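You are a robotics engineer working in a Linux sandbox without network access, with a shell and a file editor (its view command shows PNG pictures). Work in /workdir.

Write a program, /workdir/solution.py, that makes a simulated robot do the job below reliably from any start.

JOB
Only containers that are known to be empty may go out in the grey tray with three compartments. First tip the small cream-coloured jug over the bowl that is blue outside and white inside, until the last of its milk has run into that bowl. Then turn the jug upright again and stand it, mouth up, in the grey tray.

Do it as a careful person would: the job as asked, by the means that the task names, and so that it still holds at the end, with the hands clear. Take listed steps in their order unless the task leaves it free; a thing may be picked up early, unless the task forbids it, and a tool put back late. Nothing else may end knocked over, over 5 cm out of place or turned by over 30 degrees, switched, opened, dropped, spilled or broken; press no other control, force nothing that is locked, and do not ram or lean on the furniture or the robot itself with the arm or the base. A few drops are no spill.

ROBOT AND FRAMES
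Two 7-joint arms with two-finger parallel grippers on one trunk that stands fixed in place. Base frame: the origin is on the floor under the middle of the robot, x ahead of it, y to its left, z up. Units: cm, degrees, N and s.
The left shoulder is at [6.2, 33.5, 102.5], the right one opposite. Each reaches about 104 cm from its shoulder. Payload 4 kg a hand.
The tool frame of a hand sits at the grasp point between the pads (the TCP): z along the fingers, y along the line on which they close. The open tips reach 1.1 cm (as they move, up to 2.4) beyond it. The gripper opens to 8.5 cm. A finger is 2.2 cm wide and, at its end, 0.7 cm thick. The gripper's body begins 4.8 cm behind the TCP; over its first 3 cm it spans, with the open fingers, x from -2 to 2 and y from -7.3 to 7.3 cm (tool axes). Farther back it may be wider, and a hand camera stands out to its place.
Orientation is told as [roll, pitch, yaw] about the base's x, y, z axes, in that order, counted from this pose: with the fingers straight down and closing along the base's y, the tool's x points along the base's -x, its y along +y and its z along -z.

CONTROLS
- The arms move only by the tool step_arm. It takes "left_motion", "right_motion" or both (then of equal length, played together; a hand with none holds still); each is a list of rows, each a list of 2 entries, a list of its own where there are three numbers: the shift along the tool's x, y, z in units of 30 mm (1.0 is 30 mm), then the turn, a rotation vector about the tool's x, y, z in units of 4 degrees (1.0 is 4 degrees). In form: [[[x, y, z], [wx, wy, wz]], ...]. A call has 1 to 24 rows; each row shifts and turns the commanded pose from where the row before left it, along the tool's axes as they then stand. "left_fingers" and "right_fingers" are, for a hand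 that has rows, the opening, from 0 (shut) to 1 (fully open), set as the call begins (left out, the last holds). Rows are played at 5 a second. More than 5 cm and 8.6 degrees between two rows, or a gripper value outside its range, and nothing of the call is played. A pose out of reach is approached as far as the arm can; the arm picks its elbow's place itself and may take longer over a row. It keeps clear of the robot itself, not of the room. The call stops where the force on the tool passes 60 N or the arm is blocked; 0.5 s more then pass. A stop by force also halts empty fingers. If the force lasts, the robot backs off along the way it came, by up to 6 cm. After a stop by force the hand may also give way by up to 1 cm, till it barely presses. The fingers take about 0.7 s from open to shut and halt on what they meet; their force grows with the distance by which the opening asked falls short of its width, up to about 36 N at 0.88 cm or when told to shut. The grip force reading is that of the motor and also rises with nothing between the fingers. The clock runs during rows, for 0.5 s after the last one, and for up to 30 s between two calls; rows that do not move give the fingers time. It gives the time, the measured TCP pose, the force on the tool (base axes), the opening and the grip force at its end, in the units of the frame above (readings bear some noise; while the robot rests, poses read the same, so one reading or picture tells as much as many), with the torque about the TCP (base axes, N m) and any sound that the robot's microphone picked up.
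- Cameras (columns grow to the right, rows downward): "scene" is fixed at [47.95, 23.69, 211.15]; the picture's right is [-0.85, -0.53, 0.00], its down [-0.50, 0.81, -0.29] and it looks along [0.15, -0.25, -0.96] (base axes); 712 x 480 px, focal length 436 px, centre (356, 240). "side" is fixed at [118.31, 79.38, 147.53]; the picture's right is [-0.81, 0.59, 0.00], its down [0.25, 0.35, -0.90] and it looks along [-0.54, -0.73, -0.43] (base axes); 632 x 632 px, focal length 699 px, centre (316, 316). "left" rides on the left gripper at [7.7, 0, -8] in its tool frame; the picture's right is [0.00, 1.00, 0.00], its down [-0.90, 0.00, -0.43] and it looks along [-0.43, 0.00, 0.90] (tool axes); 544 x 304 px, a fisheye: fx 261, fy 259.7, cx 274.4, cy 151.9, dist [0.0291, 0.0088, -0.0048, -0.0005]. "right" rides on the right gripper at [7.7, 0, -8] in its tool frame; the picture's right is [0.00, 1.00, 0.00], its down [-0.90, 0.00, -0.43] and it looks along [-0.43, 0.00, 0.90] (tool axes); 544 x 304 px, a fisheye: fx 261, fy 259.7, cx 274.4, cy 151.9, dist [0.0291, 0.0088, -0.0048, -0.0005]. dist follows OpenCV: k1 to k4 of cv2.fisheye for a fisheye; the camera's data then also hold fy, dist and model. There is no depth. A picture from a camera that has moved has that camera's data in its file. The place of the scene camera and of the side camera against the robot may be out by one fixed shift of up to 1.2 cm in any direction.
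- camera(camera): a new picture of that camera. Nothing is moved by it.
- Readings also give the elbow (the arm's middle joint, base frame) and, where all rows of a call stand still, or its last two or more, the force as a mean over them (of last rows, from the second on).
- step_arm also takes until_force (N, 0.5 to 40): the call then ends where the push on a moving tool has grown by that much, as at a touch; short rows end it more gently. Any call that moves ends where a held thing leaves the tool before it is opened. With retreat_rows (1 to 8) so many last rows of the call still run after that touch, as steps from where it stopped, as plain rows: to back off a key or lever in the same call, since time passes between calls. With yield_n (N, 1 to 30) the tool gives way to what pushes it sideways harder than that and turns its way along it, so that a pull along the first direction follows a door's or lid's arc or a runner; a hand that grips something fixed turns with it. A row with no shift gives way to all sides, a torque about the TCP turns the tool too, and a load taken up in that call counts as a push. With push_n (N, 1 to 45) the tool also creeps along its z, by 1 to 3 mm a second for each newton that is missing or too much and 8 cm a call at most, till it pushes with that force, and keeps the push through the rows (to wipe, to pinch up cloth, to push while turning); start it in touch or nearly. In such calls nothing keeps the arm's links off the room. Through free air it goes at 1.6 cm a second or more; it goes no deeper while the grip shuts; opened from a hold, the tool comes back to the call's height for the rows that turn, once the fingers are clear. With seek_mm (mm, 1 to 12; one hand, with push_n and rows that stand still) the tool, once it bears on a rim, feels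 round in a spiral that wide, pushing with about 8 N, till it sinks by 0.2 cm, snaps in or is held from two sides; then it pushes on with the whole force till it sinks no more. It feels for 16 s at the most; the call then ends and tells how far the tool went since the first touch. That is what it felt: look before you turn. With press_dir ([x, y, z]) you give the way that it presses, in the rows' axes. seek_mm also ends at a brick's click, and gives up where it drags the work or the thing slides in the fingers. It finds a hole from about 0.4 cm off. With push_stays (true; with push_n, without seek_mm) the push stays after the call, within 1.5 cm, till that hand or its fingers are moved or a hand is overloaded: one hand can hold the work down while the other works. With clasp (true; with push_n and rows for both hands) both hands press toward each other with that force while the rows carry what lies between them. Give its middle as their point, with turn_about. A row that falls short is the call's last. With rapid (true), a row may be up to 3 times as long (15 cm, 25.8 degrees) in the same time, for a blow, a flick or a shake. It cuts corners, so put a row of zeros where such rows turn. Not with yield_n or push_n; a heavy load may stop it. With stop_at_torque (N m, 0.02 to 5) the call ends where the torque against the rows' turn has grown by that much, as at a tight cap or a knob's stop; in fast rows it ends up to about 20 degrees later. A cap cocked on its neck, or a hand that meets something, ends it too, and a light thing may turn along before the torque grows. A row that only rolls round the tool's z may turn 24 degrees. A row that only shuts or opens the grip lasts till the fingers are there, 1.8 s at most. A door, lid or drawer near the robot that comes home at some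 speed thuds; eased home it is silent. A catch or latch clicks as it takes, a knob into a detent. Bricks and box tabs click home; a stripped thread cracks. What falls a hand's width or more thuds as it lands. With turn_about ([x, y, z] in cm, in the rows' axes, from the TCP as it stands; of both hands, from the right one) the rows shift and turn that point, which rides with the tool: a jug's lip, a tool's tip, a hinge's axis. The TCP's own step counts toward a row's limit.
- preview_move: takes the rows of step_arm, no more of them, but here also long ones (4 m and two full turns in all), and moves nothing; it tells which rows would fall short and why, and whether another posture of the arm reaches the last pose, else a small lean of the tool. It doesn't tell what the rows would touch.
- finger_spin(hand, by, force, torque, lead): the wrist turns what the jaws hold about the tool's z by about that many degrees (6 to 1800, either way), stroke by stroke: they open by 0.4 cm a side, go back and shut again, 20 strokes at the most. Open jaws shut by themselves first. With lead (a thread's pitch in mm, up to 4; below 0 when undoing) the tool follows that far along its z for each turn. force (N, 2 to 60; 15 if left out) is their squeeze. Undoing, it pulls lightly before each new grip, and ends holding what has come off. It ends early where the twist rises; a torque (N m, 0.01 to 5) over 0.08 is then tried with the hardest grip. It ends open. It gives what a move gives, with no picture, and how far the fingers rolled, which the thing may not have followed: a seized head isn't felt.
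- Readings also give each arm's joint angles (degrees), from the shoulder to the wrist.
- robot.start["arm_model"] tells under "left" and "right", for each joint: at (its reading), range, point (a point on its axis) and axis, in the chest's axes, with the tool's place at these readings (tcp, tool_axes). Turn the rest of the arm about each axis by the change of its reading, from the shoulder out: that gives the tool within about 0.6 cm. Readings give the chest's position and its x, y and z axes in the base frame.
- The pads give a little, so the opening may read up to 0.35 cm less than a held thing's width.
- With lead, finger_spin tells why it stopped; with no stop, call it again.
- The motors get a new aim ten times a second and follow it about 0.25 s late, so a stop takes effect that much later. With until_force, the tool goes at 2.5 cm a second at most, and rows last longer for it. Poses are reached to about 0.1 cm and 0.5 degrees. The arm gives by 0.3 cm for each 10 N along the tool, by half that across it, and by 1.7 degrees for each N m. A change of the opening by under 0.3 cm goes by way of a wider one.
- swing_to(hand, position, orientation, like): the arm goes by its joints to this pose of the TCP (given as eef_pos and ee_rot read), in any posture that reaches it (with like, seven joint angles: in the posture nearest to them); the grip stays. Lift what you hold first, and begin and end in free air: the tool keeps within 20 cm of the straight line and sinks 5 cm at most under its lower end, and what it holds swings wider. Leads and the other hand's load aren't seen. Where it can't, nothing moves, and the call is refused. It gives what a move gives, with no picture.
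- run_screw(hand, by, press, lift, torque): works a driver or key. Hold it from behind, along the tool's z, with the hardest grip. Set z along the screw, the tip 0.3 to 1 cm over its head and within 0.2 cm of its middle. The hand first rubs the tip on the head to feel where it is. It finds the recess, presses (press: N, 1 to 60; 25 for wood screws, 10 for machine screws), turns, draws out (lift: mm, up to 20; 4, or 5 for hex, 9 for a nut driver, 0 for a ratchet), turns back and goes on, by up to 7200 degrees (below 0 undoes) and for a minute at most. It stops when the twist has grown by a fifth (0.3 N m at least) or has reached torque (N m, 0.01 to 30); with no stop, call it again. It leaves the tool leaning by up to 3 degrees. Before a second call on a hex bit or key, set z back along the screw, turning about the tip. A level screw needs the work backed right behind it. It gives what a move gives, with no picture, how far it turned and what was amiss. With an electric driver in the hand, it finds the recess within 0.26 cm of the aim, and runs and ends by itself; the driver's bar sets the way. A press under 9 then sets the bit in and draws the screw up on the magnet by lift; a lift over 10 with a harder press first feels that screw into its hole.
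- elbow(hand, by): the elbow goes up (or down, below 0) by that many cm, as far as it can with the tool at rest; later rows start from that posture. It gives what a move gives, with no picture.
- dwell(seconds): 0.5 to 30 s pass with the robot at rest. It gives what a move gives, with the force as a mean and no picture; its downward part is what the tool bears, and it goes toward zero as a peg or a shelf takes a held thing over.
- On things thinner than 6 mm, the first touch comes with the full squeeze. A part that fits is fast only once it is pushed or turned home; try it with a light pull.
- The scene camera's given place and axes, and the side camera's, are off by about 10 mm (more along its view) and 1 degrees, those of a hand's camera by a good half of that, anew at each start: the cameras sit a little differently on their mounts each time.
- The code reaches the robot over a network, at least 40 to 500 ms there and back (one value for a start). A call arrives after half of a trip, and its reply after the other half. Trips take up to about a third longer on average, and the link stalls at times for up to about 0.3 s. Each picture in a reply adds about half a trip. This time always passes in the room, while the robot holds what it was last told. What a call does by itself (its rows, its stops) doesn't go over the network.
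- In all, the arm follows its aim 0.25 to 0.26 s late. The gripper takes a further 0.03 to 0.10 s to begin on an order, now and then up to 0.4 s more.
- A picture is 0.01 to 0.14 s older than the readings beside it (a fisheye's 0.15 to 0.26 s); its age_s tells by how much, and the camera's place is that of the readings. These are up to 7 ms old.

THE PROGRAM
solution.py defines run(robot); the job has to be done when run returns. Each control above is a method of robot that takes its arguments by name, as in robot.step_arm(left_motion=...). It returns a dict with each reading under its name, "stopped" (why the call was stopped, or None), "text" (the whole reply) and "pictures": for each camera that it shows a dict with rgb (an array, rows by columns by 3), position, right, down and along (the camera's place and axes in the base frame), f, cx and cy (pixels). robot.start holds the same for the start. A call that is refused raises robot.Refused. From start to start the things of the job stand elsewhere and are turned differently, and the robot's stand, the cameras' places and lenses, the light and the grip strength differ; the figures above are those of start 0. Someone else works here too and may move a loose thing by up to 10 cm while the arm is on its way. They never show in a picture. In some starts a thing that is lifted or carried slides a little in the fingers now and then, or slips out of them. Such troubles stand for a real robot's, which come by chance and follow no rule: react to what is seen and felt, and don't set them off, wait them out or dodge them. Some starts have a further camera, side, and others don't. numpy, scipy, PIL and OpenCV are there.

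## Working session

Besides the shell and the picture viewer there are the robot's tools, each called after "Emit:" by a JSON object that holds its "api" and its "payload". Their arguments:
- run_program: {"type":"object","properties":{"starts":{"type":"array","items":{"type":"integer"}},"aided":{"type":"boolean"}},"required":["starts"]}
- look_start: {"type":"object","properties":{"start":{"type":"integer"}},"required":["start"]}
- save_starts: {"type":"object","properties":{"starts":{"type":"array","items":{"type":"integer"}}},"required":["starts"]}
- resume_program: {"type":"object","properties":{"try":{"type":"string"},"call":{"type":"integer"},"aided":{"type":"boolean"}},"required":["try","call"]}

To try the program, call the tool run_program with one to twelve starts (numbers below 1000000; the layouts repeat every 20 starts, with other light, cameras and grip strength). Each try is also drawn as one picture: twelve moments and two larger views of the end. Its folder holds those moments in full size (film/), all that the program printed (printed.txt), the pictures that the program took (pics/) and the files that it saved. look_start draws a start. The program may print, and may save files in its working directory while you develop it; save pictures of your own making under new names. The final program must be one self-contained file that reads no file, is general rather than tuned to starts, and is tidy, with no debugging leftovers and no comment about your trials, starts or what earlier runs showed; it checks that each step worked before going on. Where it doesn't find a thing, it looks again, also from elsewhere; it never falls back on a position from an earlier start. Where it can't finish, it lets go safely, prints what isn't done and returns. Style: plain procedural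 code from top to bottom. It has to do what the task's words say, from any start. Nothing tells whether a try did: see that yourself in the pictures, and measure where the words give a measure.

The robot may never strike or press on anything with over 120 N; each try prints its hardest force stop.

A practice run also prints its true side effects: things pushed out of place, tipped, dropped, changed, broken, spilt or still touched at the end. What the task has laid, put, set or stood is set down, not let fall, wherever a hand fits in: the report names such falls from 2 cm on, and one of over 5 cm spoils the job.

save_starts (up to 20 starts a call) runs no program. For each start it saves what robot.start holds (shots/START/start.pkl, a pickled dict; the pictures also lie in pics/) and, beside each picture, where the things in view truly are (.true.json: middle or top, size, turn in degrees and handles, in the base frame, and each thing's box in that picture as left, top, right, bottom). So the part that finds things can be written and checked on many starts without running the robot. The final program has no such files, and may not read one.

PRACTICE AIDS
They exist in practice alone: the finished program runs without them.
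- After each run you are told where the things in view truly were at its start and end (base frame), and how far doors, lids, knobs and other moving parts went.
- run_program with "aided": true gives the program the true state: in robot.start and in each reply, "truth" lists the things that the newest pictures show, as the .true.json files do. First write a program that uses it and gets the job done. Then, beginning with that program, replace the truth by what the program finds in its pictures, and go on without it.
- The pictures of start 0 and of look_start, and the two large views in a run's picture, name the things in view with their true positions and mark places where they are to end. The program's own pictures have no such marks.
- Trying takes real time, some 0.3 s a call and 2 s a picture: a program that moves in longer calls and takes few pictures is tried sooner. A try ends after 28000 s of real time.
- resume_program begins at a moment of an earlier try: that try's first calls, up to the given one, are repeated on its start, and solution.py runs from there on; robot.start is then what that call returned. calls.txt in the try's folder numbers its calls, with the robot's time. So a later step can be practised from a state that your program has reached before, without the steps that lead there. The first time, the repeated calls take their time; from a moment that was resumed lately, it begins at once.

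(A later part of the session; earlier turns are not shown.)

Emit:
{"api": "run_program", "payload": {"starts": [9], "aided": true}}

```text
start 9: the program ran to its end; ended at 70 s after 37 calls; force stops 0; side effects: milk jug tipped; spilled 17 ml or g; something was spilt; picture: runs/006_start9/film.png
truly, at the start (base frame, cm): milk jug middle [74.0, -11.5, 96.0], turned 87.0 degrees; clean cereal bowl middle [78.6, -39.1, 94.4], turned 84.0 degrees; cutlery tray middle [80.0, 25.0, 93.2], turned -90.0 degrees
truly, at the end (base frame, cm): milk jug middle [82.2, -17.2, 93.9], turned 9.0 degrees; clean cereal bowl middle [78.6, -39.2, 94.4], turned 84.0 degrees; cutlery tray middle [80.0, 25.0, 93.2], turned -90.0 degrees; used mug middle [108.0, -28.0, 95.7], turned 110.0 degrees
truly, parts that move: left rack release button slides from 0 (shut) to 3 (open) mm: -0 at the start, -0 to -0 on the way, -0 at the end; cutlery drawer slides from 0 (shut) to 420 (open) mm: 0 at the start, 0 to 0 on the way, 0 at the end; left folding tine row turns from 0 (shut) to 68 (open) degrees: 0 at the start, 0 to 0 on the way, 0 at the end
```

```bash
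cd /workdir/runs; cat $(ls -d *_start9 | tail -1)/notes.txt
```

```text
over     15.5  err 0.00/0.0 w 8.54 g 0 q [ 62   4  26  72  24  70 -38] ez 144 jug [ 73.9 -13.5  91. ] yaw 87 tilt 0 inhand [ 0.4 20.9 38.9]
view     22.0  err 0.00/0.0 w 8.54 g 0 q [-55  26 -70 106 -18  14  50] ez 141 jug [ 73.9 -13.5  91. ] yaw 87 tilt 0 inhand [-8.  10.2 20.9]
pre      24.6  err 0.10/0.2 w 8.54 g 0 q [-44  56 -71 115  -9 -22  62] ez 127 jug [ 73.9 -13.5  91. ] yaw 87 tilt 0 inhand [-4.   5.1 10.6]
in       26.5  err 0.25/0.1 w 8.54 g 0 q [-34  60 -65 105  -9 -22  63] ez 124 jug [ 73.9 -13.5  91. ] yaw 87 tilt 0 inhand [-0.2 -0.1  8.2]
shut     28.2  err 0.29/0.4 w 6.25 g 22 q [-34  60 -65 105  -8 -23  62] ez 125 jug [ 74.3 -13.8  91. ] yaw 83 tilt 0 inhand [-0.   0.3  8.2]
pour -12.45018402893596 [ 81.5 -26.5  91. ] [ 78.6 -39.1  91. ]
[(74, -14, 92), (74, -17, 92), (76, -21, 92), (80, -25, 92)]
beside   33.3  err 0.23/0.4 w 6.31 g 23 q [-27  53 -55 100 -29 -42  61] ez 128 jug [ 82.1 -26.2  91.2] yaw 62 tilt 0 inhand [-0.4  0.6  9.4]
letgo    39.5  err 0.32/0.5 w 8.50 g 0 q [ -37   21  -56  100 -108  -20  118] ez 142 jug [ 82.1 -26.3  91. ] yaw 62 tilt 0 inhand [-6.8  9.9 23.7]
view     44.9  err 0.00/0.0 w 8.50 g 0 q [-44  23 -49 101 -22  10  44] ez 142 jug [ 82.1 -26.3  91. ] yaw 62 tilt 0 inhand [-9.4  9.  21. ]
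pre      47.2  err 0.16/0.2 w 8.50 g 0 q [-37  43 -51 103 -15 -15  48] ez 134 jug [ 82.1 -26.3  91. ] yaw 62 tilt 0 inhand [-4.6  4.2 11.2]
in       49.2  err 0.07/0.3 w 8.50 g 0 q [-28  49 -45  93 -15 -14  49] ez 130 jug [ 82.1 -26.3  91. ] yaw 62 tilt 0 inhand [-0.   0.1  8.2]
shut     50.9  err 0.11/0.0 w 6.23 g 23 q [-28  49 -45  93 -15 -14  49] ez 130 jug [ 82.1 -26.3  91. ] yaw 61 tilt 0 inhand [0.  0.2 8.3]
pour -12.45018402893596 [ 83.  -26.5  91. ] [ 78.6 -39.1  91. ]
[(82, -26, 92)]
beside   54.5  err 0.11/0.2 w 6.23 g 23 q [-26  48 -43  91 -17 -13  48] ez 131 jug [ 83.  -26.4  92.2] yaw 60 tilt 0 inhand [-0.1  0.2  8.3]
elbow    54.5  err 0.11/0.2 w 6.23 g 23 q [-26  48 -43  91 -17 -13  48] ez 131 jug [ 83.  -26.4  92.2] yaw 60 tilt 0 inhand [-0.1  0.2  8.3]
dry      57.4 stopped in row 9 (right hand): the held thing left the tool; the comma err 0.00/0.0 w 0.00 g 19 q [-42  49 -59  96 -20 -16  33] ez 130 jug [ 81.4 -22.4  95.2] yaw 9 tilt 96 inhand [-6.1 -8.6 -9.8]
lost
letgo    63.4  err 0.24/0.1 w 8.47 g 0 q [-49  18 -50  88 -15  26  34] ez 143 jug [ 81.4 -22.4  95.2] yaw 9 tilt 96 inhand [-21.9 -17.2 -12.1]
view     70.0  err 0.00/0.0 w 8.47 g 0 q [ 59  49  57  50  13  70 -69] ez 130 jug [ 81.4 -22.4  95.2] yaw 9 tilt 96 inhand [-15.5 -17.3   8.3]
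fallen
```

```bash
cd /workdir; ls; ls dev; cat dev/p0_head.py
```

```text
dev
pics
runs
shots
solution.py
start0
base.py
common.py
exp2.py
exp3.py
hand.py
inhand.py
mont.py
p0_head.py
p2_move.py
prof.py
stub_see.py
t_plan.py
"""Empty the milk jug into the blue and white bowl, then stand it in the grey tray.

The right hand takes the jug by its neck from the side, so that a roll of the wrist pours over the spout.
Lengths are in cm and angles in degrees, in the base frame unless a name says otherwise.
A pose is a pair (position, axes). The jug's frame is under the middle of its foot, with x toward the handle.
"""
import cv2
import numpy as np
from scipy import ndimage, sparse
from scipy.interpolate import PchipInterpolator
from scipy.sparse.csgraph import dijkstra
from scipy.spatial.transform import Rotation, Slerp

UP = np.array([0.0, 0.0, 1.0])
FINGERS_DOWN = np.diag([-1.0, 1.0, -1.0])
STILL = [[0.0, 0.0, 0.0], [0.0, 0.0, 0.0]]

# The furniture and the things of the job.
COUNTER = 91.0
JUG_HEIGHT, JUG_NECK = 10.0, 8.2
JUG_PROFILE = [(0.0, 2.5), (1.5, 3.15), (4.0, 3.75), (6.0, 3.4), (8.2, 2.85), (10.0, 3.05)]
JUG_HANDLE = [(2.9, 7.9), (4.9, 8.8), (6.6, 8.0), (7.25, 6.3), (6.4, 4.2), (4.9, 3.0), (3.4, 2.6)]
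HANDLE_RADIUS = 0.48
SPOUT_TIP = np.array([-3.75, 0.0, 10.0])
BOWL_RADIUS, BOWL_HEIGHT = 7.45, 6.8
TRAY_LENGTH, TRAY_WIDTH, TRAY_HEIGHT, TRAY_FLOOR = 47.0, 23.6, 4.1, 0.4

# The arm: the wrist lies this far behind the TCP and works within this span from the shoulder.
HAND_LENGTH = 31.0
WRIST_SPAN = (31.0, 71.3)

# The way of working.
CARRY_HEIGHT = 1.2
POUR_TILT, DRY_TILT, EMPTY_TILT = 128.0, 60.0, 118.0

# A map of the counter, seen from above.
CELL = 0.5
MAP_X, MAP_Y = np.meshgrid(np.arange(50.0, 125.0, CELL), np.arange(-85.0, 75.0, CELL), indexing="ij")
MAP_XY = np.stack([MAP_X, MAP_Y], axis=-1)


# ---------------------------------------------------------------- geometry

def wrap(angle):
    return (angle + 180.0) % 360.0 - 180.0


def heading(angle):
    """The level unit vector (or vectors) at this azimuth."""
    angle = np.radians(angle)
    return np.stack([np.cos(angle), np.sin(angle), np.zeros_like(angle)], axis=-1)


def azimuth_of(vector):
    return np.degrees(np.arctan2(vector[..., 1], vector[..., 0]))


def angle_between(a, b):
    return np.degrees(np.arctan2(np.linalg.norm(np.cross(a, b)), a @ b))


def turn(axis, angle):
    return Rotation.from_rotvec(np.radians(angle) * axis / max(np.linalg.norm(axis), 1e-9)).as_matrix()


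def hand_axes(azimuth, dip):
    """Tool axes with the fingers along this azimuth, dipped below level, and the camera on top."""
    z = heading(azimuth) * np.cos(np.radians(dip)) - UP * np.sin(np.radians(dip))
    y = heading(azimuth - 90.0)
    return np.stack([np.cross(y, z), y, z], axis=1)


def placed(pose, points):
    return pose[0] + points @ pose[1].T


def compose(outer, inner):
    return placed(outer, inner[0]), outer[1] @ inner[1]


def inverse(pose):
    return -pose[1].T @ pose[0], pose[1].T


def shifted(pose, shift):
    return pose[0] + shift, pose[1]


def yaw_of(pose):
    return azimuth_of(pose[1][:, 0])


def tilt_of(pose):
    return angle_between(pose[1][:, 2], UP)


def gap(a, b):
    """The level distance between two poses."""
    return np.linalg.norm((a[0] - b[0])[:2])


def box_points(low, high):
    """Points on the faces of a box, close enough together that no wall on the map slips between them."""
    axes = [np.linspace(a, b, int(np.ceil((b - a) / 2.0)) + 1) for a, b in zip(low, high)]
    points = np.stack(np.meshgrid(*axes), axis=-1).reshape(-1, 3)
    return points[(np.isclose(points, low) | np.isclose(points, high)).any(axis=1)]


def ring_points(rings):
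    """Points on circles about the z axis, each given as (z, radius)."""
    return np.vstack([heading(np.arange(0.0, 360.0, 22.5)) * radius + UP * z for z, radius in rings])


def hand_points(opening):
    """The outside of the hand in the tool frame: fingers, links, body, cameras and wrist."""
    finger = np.vstack([box_points([-1.1, opening / 2, -2.8], [1.1, opening / 2 + 0.8, 2.4 - 0.06 * opening]),
                        box_points([-1.8, opening / 2, -5.0], [1.8, opening / 2 + 3.2, -2.8]),
                        box_points([-1.8, 3.0, -9.5], [1.8, 5.0 + 0.28 * opening, -5.0])])
    return np.vstack([finger, finger * [1, -1, 1],
                      ring_points([(z, 3.9) for z in np.arange(-27.0, -8.0, 2.0)] + [(-29.0, 5.0), (-32.0, 5.0)]),
                      box_points([-5.6, -1.8, -12.5], [-3.8, 1.8, -8.6]),
                      box_points([6.0, -1.8, -11.6], [9.8, 1.8, -7.6]),
                      box_points([3.5, -4.8, -16.6], [7.4, 4.8, -14.2])])


def jug_points():
    handle = np.array([(r + HANDLE_RADIUS, 0.0, z - HANDLE_RADIUS) for r, z in JUG_HANDLE])
    return np.vstack([ring_points(JUG_PROFILE), handle, SPOUT_TIP])
```

```bash
cd /workdir; cat dev/p2_move.py
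```

```text
# ---------------------------------------------------------------- moving

def tool_pose(reading, hand="right"):
    axes = Rotation.from_euler("xyz", reading[hand + "_ee_rot"], degrees=True).as_matrix() @ FINGERS_DOWN
    return np.array(reading[hand + "_eef_pos"], float), axes


def rows_along(poses, pace, swivel):
    """Rows that pass through the poses at an even speed: at most pace cm and swivel degrees a row."""
    positions = np.array([pose[0] for pose in poses])
    axes = Rotation.from_matrix([pose[1] for pose in poses])
    spans = np.maximum(np.linalg.norm(np.diff(positions, axis=0), axis=1) / pace,
                       np.degrees((axes[:-1].inv() * axes[1:]).magnitude()) / swivel)
    times = np.concatenate([[0.0], np.cumsum(spans + 1e-6)])
    ticks = np.linspace(0.0, times[-1], int(np.ceil(times[-1])) + 1)
    positions = np.stack([np.interp(ticks, times, column) for column in positions.T], axis=1)
    axes = Slerp(times, axes)(ticks)
    shifts = axes[:-1].inv().apply(np.diff(positions, axis=0)) / 3.0
    turns = (axes[:-1].inv() * axes[1:]).as_rotvec(degrees=True) / 4.0
    return np.stack([shifts, turns], axis=1).tolist()


def follow(robot, job, poses, pace=3.0, swivel=6.0, **options):
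    """Move the right hand through the poses. Tells whether it came to the last one."""
    rows = rows_along([job["aim"]] + list(poses), pace, swivel)
    for first in range(0, len(rows), 24):
        job["reading"] = robot.step_arm(right_motion=rows[first:first + 24], **options)
        if job["reading"]["stopped"]:
            break
    pose = tool_pose(job["reading"])
    arrived = (not job["reading"]["stopped"] and np.linalg.norm(pose[0] - poses[-1][0]) < 0.8
               and Rotation.from_matrix(pose[1].T @ poses[-1][1]).magnitude() < np.radians(3.0))
    job["aim"] = poses[-1] if arrived else pose
    return arrived


def set_fingers(robot, job, opening):
    job["reading"] = robot.step_arm(right_motion=[STILL] * 3, right_fingers=opening)
    return job["reading"]["right_gripper_width"]


def swing(robot, job, pose):
    """Go through free air to the pose, with the elbow up and the wrist midway between its stops."""
    wrist = pose[0] - HAND_LENGTH * pose[1][:, 2] - job["shoulder"]
    bend = np.degrees(2.0 * np.arccos(min(np.linalg.norm(wrist) / 73.5, 1.0)))
    lean = angle_between(wrist, UP) - 0.43 * bend
    like = [azimuth_of(wrist), lean, 0.0, bend, 0.0, angle_between(pose[1][:, 2], UP) - lean - bend, 0.0]
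    orientation = Rotation.from_matrix(pose[1] @ FINGERS_DOWN).as_euler("xyz", degrees=True)
    try:
        job["reading"] = robot.swing_to(hand="right", position=pose[0].tolist(), orientation=orientation.tolist(),
                                        like=[float(angle) for angle in like])
    except robot.Refused:
        return follow(robot, job, [pose])
    job["aim"] = tool_pose(job["reading"])
    return np.linalg.norm(job["aim"][0] - pose[0]) < 2.0


def keep_elbow_up(robot, job):
    """A roll of the hand draws the elbow down; bring it back over the line from shoulder to wrist."""
    wrist = job["aim"][0] - HAND_LENGTH * job["aim"][1][:, 2] - job["shoulder"]
    elbow = np.array(job["reading"]["right_elbow"]) - job["shoulder"]
    along = wrist / np.linalg.norm(wrist)
    outward = elbow - (elbow @ along) * along
    rise = np.linalg.norm(outward) * np.hypot(along[0], along[1]) - outward[2]
    if rise > 6.0:
        job["reading"] = robot.elbow(hand="right", by=float(rise - 1.0))


def park_left_hand(robot, job):
    """Take the left hand out of the way, with its camera turned to the counter."""
    axes = turn(UP, -35.0) @ turn(heading(-90.0), 35.0) @ FINGERS_DOWN
    rows = rows_along([tool_pose(job["reading"], "left"), (np.array([42.0, 42.0, 131.0]), axes)], 3.5, 6.0)
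    job["reading"] = robot.step_arm(left_motion=rows[:24])


# ---------------------------------------------------------------- planning

def straight_azimuth(job, position):
    """The azimuth in which the right arm points at this place."""
    return azimuth_of(position - job["shoulder"])


def in_reach(job, pose, spare=0.0):
    wrist = pose[0] - HAND_LENGTH * pose[1][:, 2] - job["shoulder"]
    return (WRIST_SPAN[0] < np.linalg.norm(wrist) < WRIST_SPAN[1] - spare
            and angle_between(wrist * [1, 1, 0], pose[1][:, 2] * [1, 1, 0]) < 80.0)


def on_map(grid, points):
    rows = np.clip(np.rint((points[..., 0] - MAP_X[0, 0]) / CELL).astype(int), 0, grid.shape[0] - 1)
    columns = np.clip(np.rint((points[..., 1] - MAP_Y[0, 0]) / CELL).astype(int), 0, grid.shape[1] - 1)
    return grid[rows, columns]


def height_map(job, margin):
    """How high the counter, the bowl and the tray's walls stand, each widened by the margin."""
    heights = np.full(MAP_X.shape, COUNTER)
    along, across = np.abs((MAP_XY - job["tray"][0][:2]) @ job["tray"][1][:2, :2]).transpose(2, 0, 1)
    outside = np.maximum(along - TRAY_LENGTH / 2, across - TRAY_WIDTH / 2)
    heights[outside < 0] += TRAY_FLOOR
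    walls = (np.abs(outside) < margin) | ((outside < 0) & (np.abs(along - TRAY_LENGTH / 6) < margin))
    heights[walls] = COUNTER + TRAY_HEIGHT
    heights[np.linalg.norm(MAP_XY - job["bowl"][0][:2], axis=-1) < BOWL_RADIUS + margin] = COUNTER + BOWL_HEIGHT
    return heights


def clearance(heights, points):
    """By how much the lowest of the points clears what lies under it."""
    return (points[..., 2] - on_map(heights, points)).min(axis=-1)


def plan_grasp(job, jug, spare=0.0):
    """The best (cost, tool pose) for a grip on the neck with the handle beyond the fingertips, or None."""
    heights, hand = height_map(job, 1.2), hand_points(8.5)
    neck = jug[0] + UP * JUG_NECK
    options = []
    for side in (1, -1):
        for off_handle in np.arange(0.0, 58.0, 4.0):
            azimuth = yaw_of(jug) + side * off_handle
            askew = abs(wrap(azimuth - straight_azimuth(job, neck)))
            spout_to_bowl = side * (job["bowl"][0] - neck) @ heading(straight_azimuth(job, neck) + 90.0) > 0
            for dip in (20.0, 26.0, 32.0, 15.0):
                pose = (neck, hand_axes(azimuth, dip))
                way_in = [shifted(pose, -back * pose[1][:, 2]) for back in (0.0, 2.0, 4.0, 7.0)]
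                if (askew < 60.0 and in_reach(job, pose, spare) and in_reach(job, way_in[-1])
                        and min(clearance(heights, placed(step, hand)) for step in way_in) > 0.8):
                    cost = abs(off_handle - 52.0) + 0.3 * askew + 1.5 * abs(dip - 20.0) + 8.0 * (not spout_to_bowl)
                    options.append((cost, pose))
    return min(options, key=lambda option: option[0], default=None)


def plan_stroke(job, jug, angle):
    """Tool poses with which the shut fingers push the handle round by this angle, or None."""
    heights, hand = height_map(job, 1.2), hand_points(0.0)
    sense = np.sign(angle)
    handles = yaw_of(jug) + np.linspace(-sense * 28.0, angle - sense * 12.0, 12)
    options = []
    for slant in np.arange(95.0, 190.0, 10.0):
        azimuth = yaw_of(jug) + angle / 2 + sense * slant
        askew = abs(wrap(azimuth - straight_azimuth(job, jug[0])))
        for dip in (30.0, 38.0, 24.0):
            axes = hand_axes(azimuth, dip)
            arc = [(jug[0] + 6.6 * heading(handle) + 7.3 * UP - 1.6 * axes[:, 2], axes) for handle in handles]
            if (askew < 50.0 and all(in_reach(job, pose) for pose in arc)
                    and min(clearance(heights, placed(pose, hand)) for pose in arc) > 0.8):
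                options.append((abs(slant - 135.0) + askew + abs(dip - 30.0), arc))
    return min(options, key=lambda option: option[0], default=(None, None))[1]


def plan_spin(job, jug):
    """The first stroke of the least turn of the jug on the counter that opens it to a grip, or None."""
    options = []
    for sense in (1, -1):
        for angle in np.arange(20.0, 170.0, 10.0):
            grasp = plan_grasp(job, (jug[0], turn(UP, sense * angle) @ jug[1]), spare=1.0)
            if grasp is not None:
                arc = plan_stroke(job, jug, sense * (angle + 10.0) / np.ceil((angle + 10.0) / 60.0))
                if arc is not None:
                    options.append((angle + 3.0 * grasp[0], arc))
                break
    return min(options, key=lambda option: option[0], default=(None, None))[1]


def upright_axes(job, azimuth):
    """Tool axes, pointing along this azimuth, with which the held jug is upright."""
    axes = job["held"][1].T
    return turn(UP, azimuth - azimuth_of(axes[:, 2])) @ axes


def load_points(job):
    """The hand and the jug in it, in the tool frame."""
    return np.vstack([hand_points(6.2), placed(job["held"], jug_points())])


def holding(job, point_of_jug, position, axes):
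    """The tool pose with these axes that brings a point of the held jug to the position."""
    return position - axes @ placed(job["held"], point_of_jug), axes


def raised(job, poses, heights, room):
    """The poses, each at the height that leaves this room under hand and jug, with ramps in between."""
    load = load_points(job)
    tops = np.array([pose[0][2] + room - clearance(heights, placed(pose, load)) for pose in poses])
    steps = np.linalg.norm(np.diff([placed(pose, job["held"][0])[:2] for pose in poses], axis=0), axis=1)
    turns = [np.degrees(Rotation.from_matrix(a[1].T @ b[1]).magnitude()) for a, b in zip(poses, poses[1:])]
    way = np.concatenate([[0.0], np.cumsum(np.maximum(steps, 0.1 * np.array(turns)))])
    tops = (tops[None] - 2.0 * np.maximum(np.abs(way[:, None] - way[None]) - 1.0, 0.0)).max(axis=1)
    return [(np.append(pose[0][:2], top), pose[1]) for pose, top in zip(poses, tops)]


def carry_azimuth(job, spot):
    """The hand's azimuth while it carries: it comes round to the arm's own line as the jug leaves."""
    foot = compose(job["aim"], job["held"])[0]
    askew = wrap(azimuth_of(job["aim"][1][:, 2]) - straight_azimuth(job, foot))
    return straight_azimuth(job, spot) + askew * max(0.0, 1.0 - np.linalg.norm((spot - foot)[:2]) / 12.0)


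def survey_routes(job):
    """Cheapest ways for the held jug to each spot of a grid. Low, over bare counter, is cheap."""
    spots = np.dstack([MAP_X, MAP_Y, np.full(MAP_X.shape, COUNTER)])[::3, ::3]
    shape, spots = spots.shape[:2], spots.reshape(-1, 3)
    heights, load = height_map(job, 1.8), load_points(job)
    toll = np.full(len(spots), 1e3)
    for index, spot in enumerate(spots):
        pose = holding(job, np.zeros(3), spot, upright_axes(job, carry_azimuth(job, spot)))
        if in_reach(job, pose):
            toll[index] = 1.0 + max(0.0, -clearance(heights, placed(pose, load))) + on_map(job["hazard"], spot)
    numbers = np.arange(len(spots)).reshape(shape)
    pairs = [(numbers[1:], numbers[:-1]), (numbers[:, 1:], numbers[:, :-1]),
             (numbers[1:, 1:], numbers[:-1, :-1]), (numbers[1:, :-1], numbers[:-1, 1:])]
    a, b = (np.concatenate([pair[end].ravel() for pair in pairs]) for end in (0, 1))
    weights = np.linalg.norm(spots[a] - spots[b], axis=1) * (toll[a] + toll[b]) / 2
    graph = sparse.csr_matrix((weights, (a, b)), shape=(len(spots), len(spots)))
    here = np.argmin(np.linalg.norm((spots - compose(job["aim"], job["held"])[0])[:, :2], axis=1))
    costs, before = dijkstra(graph, directed=False, indices=here, return_predecessors=True)
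    return {"spots": spots, "toll": toll, "costs": costs, "before": before}


def plan_carry(job, routes, goal, azimuth):
    """Tool poses that take the upright jug to the goal, just above the counter wherever that is free."""
    index = np.argmin(np.linalg.norm((routes["spots"] - goal)[:, :2], axis=1))
    line = []
    while index >= 0:
        line.insert(0, routes["spots"][index])
        index = routes["before"][index]
    line = np.array([compose(job["aim"], job["held"])[0]] + line[1:-1] + [goal])
    line = np.linspace(line[:-1], line[1:], 2, endpoint=False, axis=1).reshape(-1, 3)
    line = np.vstack([line[0], ndimage.gaussian_filter1d(line, 2.0, axis=0, mode="nearest"), goal])
    poses = []
    for spot in line:
        near_goal = max(0.0, 1.0 - np.linalg.norm((spot - goal)[:2]) / 12.0)
        along = carry_azimuth(job, spot)
        along += near_goal * wrap(azimuth - carry_azimuth(job, goal))
        poses.append(holding(job, np.zeros(3), spot, upright_axes(job, along)))
    return raised(job, poses, height_map(job, 1.4), CARRY_HEIGHT)


def pour_direction(job, azimuth):
    """The level direction, square to the hand, on the side where the spout is."""
    spout = -(upright_axes(job, azimuth) @ job["held"][1])[:, 0]
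    return heading(azimuth + 90.0) * np.sign(spout @ heading(azimuth + 90.0))


def pouring_pose(job, azimuth, tilt):
    """The tool pose, at the height of the bowl's rim, that has the jug so tilted with its lip over the bowl."""
    direction = pour_direction(job, azimuth)
    upright = upright_axes(job, azimuth)
    lip = (upright @ job["held"][1]).T @ direction * 3.3 + UP * JUG_HEIGHT
    target = job["bowl"][0] + UP * BOWL_HEIGHT - 1.0 * direction
    return holding(job, lip, target, turn(np.cross(UP, direction), tilt) @ upright)


def plan_pour(job, azimuth, first, last):
    poses = [pouring_pose(job, azimuth, tilt) for tilt in np.linspace(first, last, 20)]
    return raised(job, poses, height_map(job, 2.0), 1.5)


def plan_raise(job, start, azimuth):
    """Tool poses from the upright jug beside the bowl to the steepest tilt at which nothing runs out yet."""
    end = pouring_pose(job, azimuth, DRY_TILT)
    shares = np.linspace(0.0, 1.0, 24)
    axes = Slerp([0.0, 1.0], Rotation.from_matrix([start[1], end[1]]))(shares ** 1.5).as_matrix()
    poses = [(start[0] + share * (end[0] - start[0]), axis) for share, axis in zip(shares, axes)]
    return raised(job, poses, height_map(job, 1.8), 1.3)


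def choose_pour(job, routes):
    """The hand's azimuth for pouring and the spot beside the bowl from which the jug is raised, or None."""
    straight = straight_azimuth(job, job["bowl"][0])
    lead = np.sign(pour_direction(job, straight) @ heading(straight + 90.0)) * 8.0
    options = []
    for askew in (0.0, 12.0, -12.0, 24.0, -24.0):
        azimuth = straight + lead + askew
        poses = plan_pour(job, azimuth, DRY_TILT, POUR_TILT)
        if all(in_reach(job, pose) for pose in poses):
            aloft = np.linalg.norm((routes["spots"] - poses[0][0])[:, :2], axis=1)
            costs = routes["costs"] + 8.0 * aloft + 30.0 * routes["toll"]
            options.append((costs.min() + 2.0 * abs(askew), azimuth, routes["spots"][costs.argmin()]))
    return min(options, key=lambda option: option[0], default=(None, None, None))[1:]


def choose_place(job):
    """The spot and the hand's azimuth that leave the jug the most room in a compartment, or None."""
    hand, jug = hand_points(8.5), placed(job["held"], jug_points())
    maps = [height_map(job, margin) for margin in (1.0, 1.5, 2.0, 2.5)]
    options = []
    for middle in (-TRAY_LENGTH / 3, 0.0, TRAY_LENGTH / 3):
        for along in np.arange(-2.0, 2.1, 1.0):
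            for across in np.arange(-6.0, 6.1, 2.0):
                spot = placed(job["tray"], np.array([middle + along, across, TRAY_FLOOR]))
                for askew in np.arange(-40.0, 41.0, 10.0):
                    azimuth = straight_azimuth(job, spot) + askew
                    pose = holding(job, np.zeros(3), spot, upright_axes(job, azimuth))
                    if not (in_reach(job, pose) and in_reach(job, shifted(pose, 6.0 * UP))):
                        continue
                    room = sum(clearance(heights, placed(pose, hand)) > 0.5
                               and clearance(heights, placed(pose, jug)) > -0.1 for heights in maps)
                    if room > 0:
                        cost = (0.1 * np.linalg.norm(spot - job["shoulder"]) + 0.03 * abs(askew)
                                + 0.2 * np.hypot(along, across) - 2.0 * room)
                        options.append((cost, spot, azimuth))
    return min(options, key=lambda option: option[0], default=(None, None, None))[1:]
```

```bash
cd /workdir; cat dev/stub_see.py dev/exp3.py dev/common.py dev/mont.py
```

```text
import pickle
LOG=[]
def truth(r): return {t['name']:t for t in r['truth']}
def true_jug(t):
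    c=np.array(t['centre']); hd=np.array(t['handles'][0])-c
    if t['tilt']==0:
        R=turn(UP,t['yaw']); return c-R@[2,0,5],R
    from scipy.optimize import least_squares
    best=None
    for rv in Rotation.random(6,random_state=1).as_rotvec():
        def f(v):
            R=Rotation.from_rotvec(v).as_matrix(); x=R[:,0]
            dy=(np.arctan2(x[1],x[0])-np.radians(t['yaw'])+np.pi)%(2*np.pi)-np.pi
            ext=np.abs(R[2])@np.array(t['size'])
            return np.r_[(R@[5.35,0,1.4]-hd)/0.07,(np.degrees(np.arccos(np.clip(R[2,2],-1,1)))-t['tilt'])/0.4,np.degrees(dy)*np.hypot(x[0],x[1])/0.4,(ext-(t['foot_top_z'][1]-t['foot_top_z'][0]))/0.1]
        s=least_squares(f,rv)
        if best is None or s.cost<best.cost: best=s
    R=Rotation.from_rotvec(best.x).as_matrix(); return c-R@[2,0,5],R
def true_things(r):
    T=truth(r); out={}
    if 'milk jug' in T: out['jug']=true_jug(T['milk jug'])
    for k,n in (('bowl','clean cereal bowl'),('tray','cutlery tray')):
        if n in T: out[k]=(np.array(T[n]['centre'][:2]+[COUNTER]),turn(UP,T[n]['yaw']))
    return out
def snap(robot,job,cam,tag):
    r=robot.camera(camera=cam); p=dict(r['pictures'][cam]); p['rgb']=cv2.imencode('.png',np.ascontiguousarray(p['rgb']))[1]
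    T=true_things(r); raw=truth(r); keys=list(r); r=job['reading']
    LOG.append(dict(tag=tag,cam=cam,pic=p,things=T,tool=tool_pose(r),width=r['right_gripper_width'],t=r['time_s'],q=r['right_joint angles'],elbow=r['right_elbow'],raw=raw,keys=keys))
    pickle.dump(LOG,open('log.pkl','wb'))
    return T
def note(job,tag):
    r=job['reading']; p=tool_pose(r); T=true_things(r)
    s=''
    if 'jug' in T:
        s='jug %s yaw %.0f tilt %.0f inhand %s'%(np.round(T['jug'][0],1),yaw_of(T['jug']),tilt_of(T['jug']),np.round(compose(inverse(T['jug']),p)[0],1))
    print('%-7s %5.1f %s err %.2f/%.1f w %.2f g %.0f q %s ez %.0f %s'%(tag,r['time_s'],(r['stopped'] or '')[:70],np.linalg.norm(p[0]-job['aim'][0]),np.degrees(Rotation.from_matrix(p[1].T@job['aim'][1]).magnitude()),r['right_gripper_width'],r['right_grip_force'],np.round(r['right_joint angles']).astype(int),r['right_elbow'][2],s))
def view_pose(job,jug,az):
    return jug[0]-13*heading(az)+21*UP,hand_axes(az,32.)
def run(robot):
    import sys,io,contextlib
    buf=io.StringIO()
    try:
        with contextlib.redirect_stdout(buf): run2(robot)
    finally: open('notes.txt','w').write(buf.getvalue())
def run2(robot):
    st=robot.start
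    job={'reading':st,'aim':tool_pose(st),'shoulder':np.array(st['chest position'])+st['arm_model']['right']['point'][1]}
    job['hazard']=30.*(MAP_X>true_things(st)['tray'][0][0]+14)+10.*(MAP_X<66)
    park_left_hand(robot,job)
    swing(robot,job,(np.array([53.,-12,130]),hand_axes(0.,47.))); note(job,'over')
    job.update(true_things(st))
    for c in ('right','scene','left'): job.update(snap(robot,job,c,'survey'))
    poured=False
    for attempt in range(8):
        g=plan_grasp(job,job['jug'])
        az=azimuth_of(g[1][1][:,2]) if g else straight_azimuth(job,job['jug'][0])
        ok=swing(robot,job,view_pose(job,job['jug'],az)); note(job,'view')
        job.update(snap(robot,job,'right','view'))
        if tilt_of(job['jug'])>10: print('fallen'); return
        g=plan_grasp(job,job['jug'])
        if g is None:
            arc=plan_spin(job,job['jug'])
            if arc is None: print('no spin'); return
            follow(robot,job,[shifted(arc[0],7*UP)],right_fingers=0.0); note(job,'above')
            job.update(snap(robot,job,'right','above'))
            follow(robot,job,[arc[0]],pace=2.); follow(robot,job,arc,pace=0.7); note(job,'pushed')
            follow(robot,job,[arc[-3],shifted(arc[-3],-3*arc[0][1][:,2]),shifted(arc[-3],-5*arc[0][1][:,2]+7*UP)],pace=1.5); note(job,'off')
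            set_fingers(robot,job,1.0); job.update(true_things(job['reading']))
            continue
        g=g[1]
        follow(robot,job,[shifted(g,-7*g[1][:,2])]); note(job,'pre')
        old=job['jug']; job.update(snap(robot,job,'right','pre'))
        if gap(old,job['jug'])>1.5:
            follow(robot,job,[view_pose(job,old,az)]); continue
        follow(robot,job,[g],pace=1.2); note(job,'in')
        snap(robot,job,'right','in')
        w=set_fingers(robot,job,0.0); note(job,'shut')
        def held(tag):
            T=snap(robot,job,'right',tag); job.update(T); job['held']=compose(inverse(tool_pose(job['reading'])),T['jug'])
            return abs(job['reading']['right_gripper_width']-w)<0.5 and abs(inverse(job['held'])[0][2]-JUG_NECK)<0.8
        def letgo():
            set_fingers(robot,job,1.0); p=job['aim']
            follow(robot,job,[shifted(p,-7*p[1][:,2]),(p[0]-12*p[1][:,2]+10*UP,hand_axes(azimuth_of(p[1][:,2]),32.))],pace=1.5); note(job,'letgo')
            job.update(snap(robot,job,'right','letgo'))
        if not held('shut'): letgo(); continue
        if not poured:
            routes=survey_routes(job); az,spot=choose_pour(job,routes); print('pour',az,spot,job['bowl'][0])
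            path=plan_carry(job,routes,spot,carry_azimuth(job,spot)); print([tuple(np.round(compose(p,job['held'])[0]).astype(int).tolist()) for p in path[::6]])
            ok=follow(robot,job,path,pace=2.); note(job,'beside')
            if not held('beside') or not ok: letgo(); continue
            for c in ('scene','left'): job.update(snap(robot,job,c,'beside'))
            keep_elbow_up(robot,job); note(job,'elbow')
            up=plan_raise(job,job['aim'],az)
            ok=follow(robot,job,up,pace=2.,swivel=7.); note(job,'dry')
            if not held('dry') or not ok: print('lost'); letgo(); continue
            keep_elbow_up(robot,job); note(job,'elbow')
            pour=plan_pour(job,az,DRY_TILT,POUR_TILT)
            ok=follow(robot,job,pour,pace=1.,swivel=3.); note(job,'poured')
            snap(robot,job,'right','flow')
            job['reading']=robot.dwell(seconds=2.0)
            if not held('poured') or not ok: print('lost?')
            poured=True
            down=plan_raise(job,up[0],az)
            ok=follow(robot,job,plan_pour(job,az,POUR_TILT,DRY_TILT)+down[::-1],pace=2.,swivel=7.); note(job,'back')
            if not held('back') or not ok: letgo(); continue
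            keep_elbow_up(robot,job); note(job,'elbow')
        for c in ('scene','left'): job.update(snap(robot,job,c,'totray'))
        spot,az=choose_place(job); print('place',spot,az,job['tray'][0])
        path=plan_carry(job,survey_routes(job),spot,az); print([tuple(np.round(compose(p,job['held'])[0]).astype(int).tolist()) for p in path[::6]])
        ok=follow(robot,job,path,pace=2.); note(job,'tray')
        if not held('tray') or not ok: letgo(); continue
        p=holding(job,np.zeros(3),spot,upright_axes(job,az))
        follow(robot,job,[shifted(p,UP)]); follow(robot,job,[shifted(p,-UP)],pace=0.25,until_force=3); note(job,'touch')
        letgo(); snap(robot,job,'scene','end')
        return
import pickle,json,glob,numpy as np,cv2
def load(s):
    d=pickle.load(open(f'/workdir/shots/{s}/start.pkl','rb'))
    T={}
    for f in glob.glob(f'/workdir/shots/{s}/pics/*.true.json'):
        for t in json.load(open(f))['things']: T[t['name']]=t
    return d,T
def project(p,P):
    d=np.asarray(P,float)-p['position']
    x,y,z=d@p['right'],d@p['down'],d@p['along']
    if p.get('model')=='fisheye':
        r=np.hypot(x,y)+1e-9; th=np.arctan2(r,z); k=p['dist']
        td=th*(1+k[0]*th**2+k[1]*th**4+k[2]*th**6+k[3]*th**8)
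        return np.stack([p['cx']+p['f']*td*x/r,p['cy']+p['fy']*td*y/r],-1)
    return np.stack([p['cx']+p['f']*x/z,p['cy']+p['f']*y/z],-1)
def jug_true(t):
    a=np.radians(t['yaw']); h=np.array([np.cos(a),np.sin(a),0])
    c=np.array(t['centre'])-2.0*h; c[2]=t['foot_top_z'][0]
    return c,h
from scipy.spatial.transform import Rotation as Rot
from PIL import Image
def loadpic(f):
    p=json.load(open(f.replace('.png','.json')))
    for k in ('position','right','down','along','dist'):
        if k in p: p[k]=np.array(p[k])
    p['rgb']=np.array(Image.open(f).convert('RGB')); return p
R0=np.diag([-1.,1,-1])
import sys
from PIL import Image, ImageDraw
# mont.py out cols scale file[:l,t,r,b] ...
out,cols,sc=sys.argv[1],int(sys.argv[2]),float(sys.argv[3]); ims=[]
for f in sys.argv[4:]:
    n,_,c=f.partition(':'); im=Image.open(n).convert('RGB')
    if c: im=im.crop(tuple(map(int,c.split(','))))
    im=im.resize((int(im.width*sc),int(im.height*sc)),Image.BICUBIC); ImageDraw.Draw(im).text((3,3),'/'.join(n.split('/')[-3::2]),fill='red'); ims.append(im)
w=max(i.width for i in ims);h=max(i.height for i in ims)
W=Image.new('RGB',(w*cols,h*((len(ims)+cols-1)//cols)))
for k,i in enumerate(ims): W.paste(i,(k%cols*w,k//cols*h))
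W.save(out)
```

```bash
cd /workdir; ls runs; ls runs/*|head -60; for f in runs/*006*/notes.txt runs/*006*/*/notes.txt; do echo $f; cat $f; done 2>/dev/null
```

```text
002_start9
003_start15
003_start4
003_start8
003_start9
004_start9
005_start1
005_start10
005_start11
005_start17
005_start2
005_start9
006_start9
runs/002_start9:
calls.txt
film
film.png
pics
printed.txt
solution.py

runs/003_start15:
calls.txt
film
film.png
log.pkl
pics
printed.txt
solution.py

runs/003_start4:
calls.txt
film
film.png
log.pkl
pics
printed.txt
solution.py

runs/003_start8:
calls.txt
film
film.png
log.pkl
pics
printed.txt
solution.py

runs/003_start9:
calls.txt
film
film.png
log.pkl
pics
printed.txt
solution.py

runs/004_start9:
calls.txt
film
film.png
log.pkl
pics
printed.txt
solution.py

runs/005_start1:
calls.txt
film
film.png
notes.txt
pics
printed.txt
runs/006_start9/notes.txt
over     15.5  err 0.00/0.0 w 8.54 g 0 q [ 62   4  26  72  24  70 -38] ez 144 jug [ 73.9 -13.5  91. ] yaw 87 tilt 0 inhand [ 0.4 20.9 38.9]
view     22.0  err 0.00/0.0 w 8.54 g 0 q [-55  26 -70 106 -18  14  50] ez 141 jug [ 73.9 -13.5  91. ] yaw 87 tilt 0 inhand [-8.  10.2 20.9]
pre      24.6  err 0.10/0.2 w 8.54 g 0 q [-44  56 -71 115  -9 -22  62] ez 127 jug [ 73.9 -13.5  91. ] yaw 87 tilt 0 inhand [-4.   5.1 10.6]
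in       26.5  err 0.25/0.1 w 8.54 g 0 q [-34  60 -65 105  -9 -22  63] ez 124 jug [ 73.9 -13.5  91. ] yaw 87 tilt 0 inhand [-0.2 -0.1  8.2]
shut     28.2  err 0.29/0.4 w 6.25 g 22 q [-34  60 -65 105  -8 -23  62] ez 125 jug [ 74.3 -13.8  91. ] yaw 83 tilt 0 inhand [-0.   0.3  8.2]
pour -12.45018402893596 [ 81.5 -26.5  91. ] [ 78.6 -39.1  91. ]
[(74, -14, 92), (74, -17, 92), (76, -21, 92), (80, -25, 92)]
beside   33.3  err 0.23/0.4 w 6.31 g 23 q [-27  53 -55 100 -29 -42  61] ez 128 jug [ 82.1 -26.2  91.2] yaw 62 tilt 0 inhand [-0.4  0.6  9.4]
letgo    39.5  err 0.32/0.5 w 8.50 g 0 q [ -37   21  -56  100 -108  -20  118] ez 142 jug [ 82.1 -26.3  91. ] yaw 62 tilt 0 inhand [-6.8  9.9 23.7]
view     44.9  err 0.00/0.0 w 8.50 g 0 q [-44  23 -49 101 -22  10  44] ez 142 jug [ 82.1 -26.3  91. ] yaw 62 tilt 0 inhand [-9.4  9.  21. ]
pre      47.2  err 0.16/0.2 w 8.50 g 0 q [-37  43 -51 103 -15 -15  48] ez 134 jug [ 82.1 -26.3  91. ] yaw 62 tilt 0 inhand [-4.6  4.2 11.2]
in       49.2  err 0.07/0.3 w 8.50 g 0 q [-28  49 -45  93 -15 -14  49] ez 130 jug [ 82.1 -26.3  91. ] yaw 62 tilt 0 inhand [-0.   0.1  8.2]
shut     50.9  err 0.11/0.0 w 6.23 g 23 q [-28  49 -45  93 -15 -14  49] ez 130 jug [ 82.1 -26.3  91. ] yaw 61 tilt 0 inhand [0.  0.2 8.3]
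pour -12.45018402893596 [ 83.  -26.5  91. ] [ 78.6 -39.1  91. ]
[(82, -26, 92)]
beside   54.5  err 0.11/0.2 w 6.23 g 23 q [-26  48 -43  91 -17 -13  48] ez 131 jug [ 83.  -26.4  92.2] yaw 60 tilt 0 inhand [-0.1  0.2  8.3]
elbow    54.5  err 0.11/0.2 w 6.23 g 23 q [-26  48 -43  91 -17 -13  48] ez 131 jug [ 83.  -26.4  92.2] yaw 60 tilt 0 inhand [-0.1  0.2  8.3]
dry      57.4 stopped in row 9 (right hand): the held thing left the tool; the comma err 0.00/0.0 w 0.00 g 19 q [-42  49 -59  96 -20 -16  33] ez 130 jug [ 81.4 -22.4  95.2] yaw 9 tilt 96 inhand [-6.1 -8.6 -9.8]
lost
letgo    63.4  err 0.24/0.1 w 8.47 g 0 q [-49  18 -50  88 -15  26  34] ez 143 jug [ 81.4 -22.4  95.2] yaw 9 tilt 96 inhand [-21.9 -17.2 -12.1]
view     70.0  err 0.00/0.0 w 8.47 g 0 q [ 59  49  57  50  13  70 -69] ez 130 jug [ 81.4 -22.4  95.2] yaw 9 tilt 96 inhand [-15.5 -17.3   8.3]
fallen
runs/*006*/*/notes.txt
```

View /workdir/start0/pics/000_side.png

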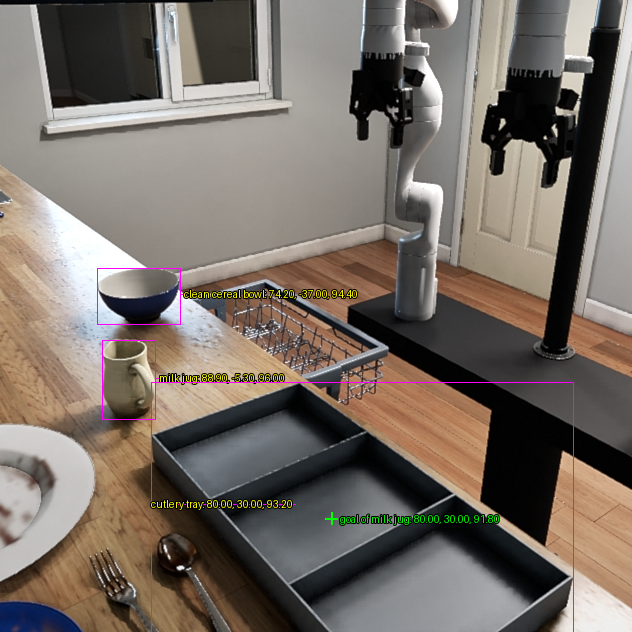

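```bash
cd /workdir; cat dev/p0_head.py dev/p2_move.py dev/stub_see.py dev/exp3.py > solution.py; python -c "import solution"; cat runs/005_start2/notes.txt runs/005_start2/printed.txt | head -30
```

```text
over     14.7  err 0.00/0.0 w 8.52 g 0 q [ 63   4  27  72  24  70 -38] ez 145 jug [93.3 -7.6 91. ] yaw -87 tilt 0 inhand [  2.3 -40.5  39. ]
Traceback (most recent call last):
  File "solution.py", line 477, in run
    with contextlib.redirect_stdout(buf): run2(robot)
                                          ~~~~^^^^^^^
  File "solution.py", line 486, in run2
    for c in ('right','scene','left'): job.update(snap(robot,job,c,'survey'))
                                                  ~~~~^^^^^^^^^^^^^^^^^^^^^^
  File "solution.py", line 462, in snap
    LOG.append(dict(tag=tag,cam=cam,pic=p,things=T,tool=tool_pose(r),width=r['right_gripper_width'],t=r['time_s'],q=r['right_joint angles'],elbow=r['right_elbow'],raw=truth(r)))
                                                        ~~~~~~~~~^^^
  File "solution.py", line 134, in tool_pose
    axes = Rotation.from_euler("xyz", reading[hand + "_ee_rot"], degrees=True).as_matrix() @ FINGERS_DOWN
                                      ~~~~~~~^^^^^^^^^^^^^^^^^^
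KeyError: 'right_ee_rot'
```

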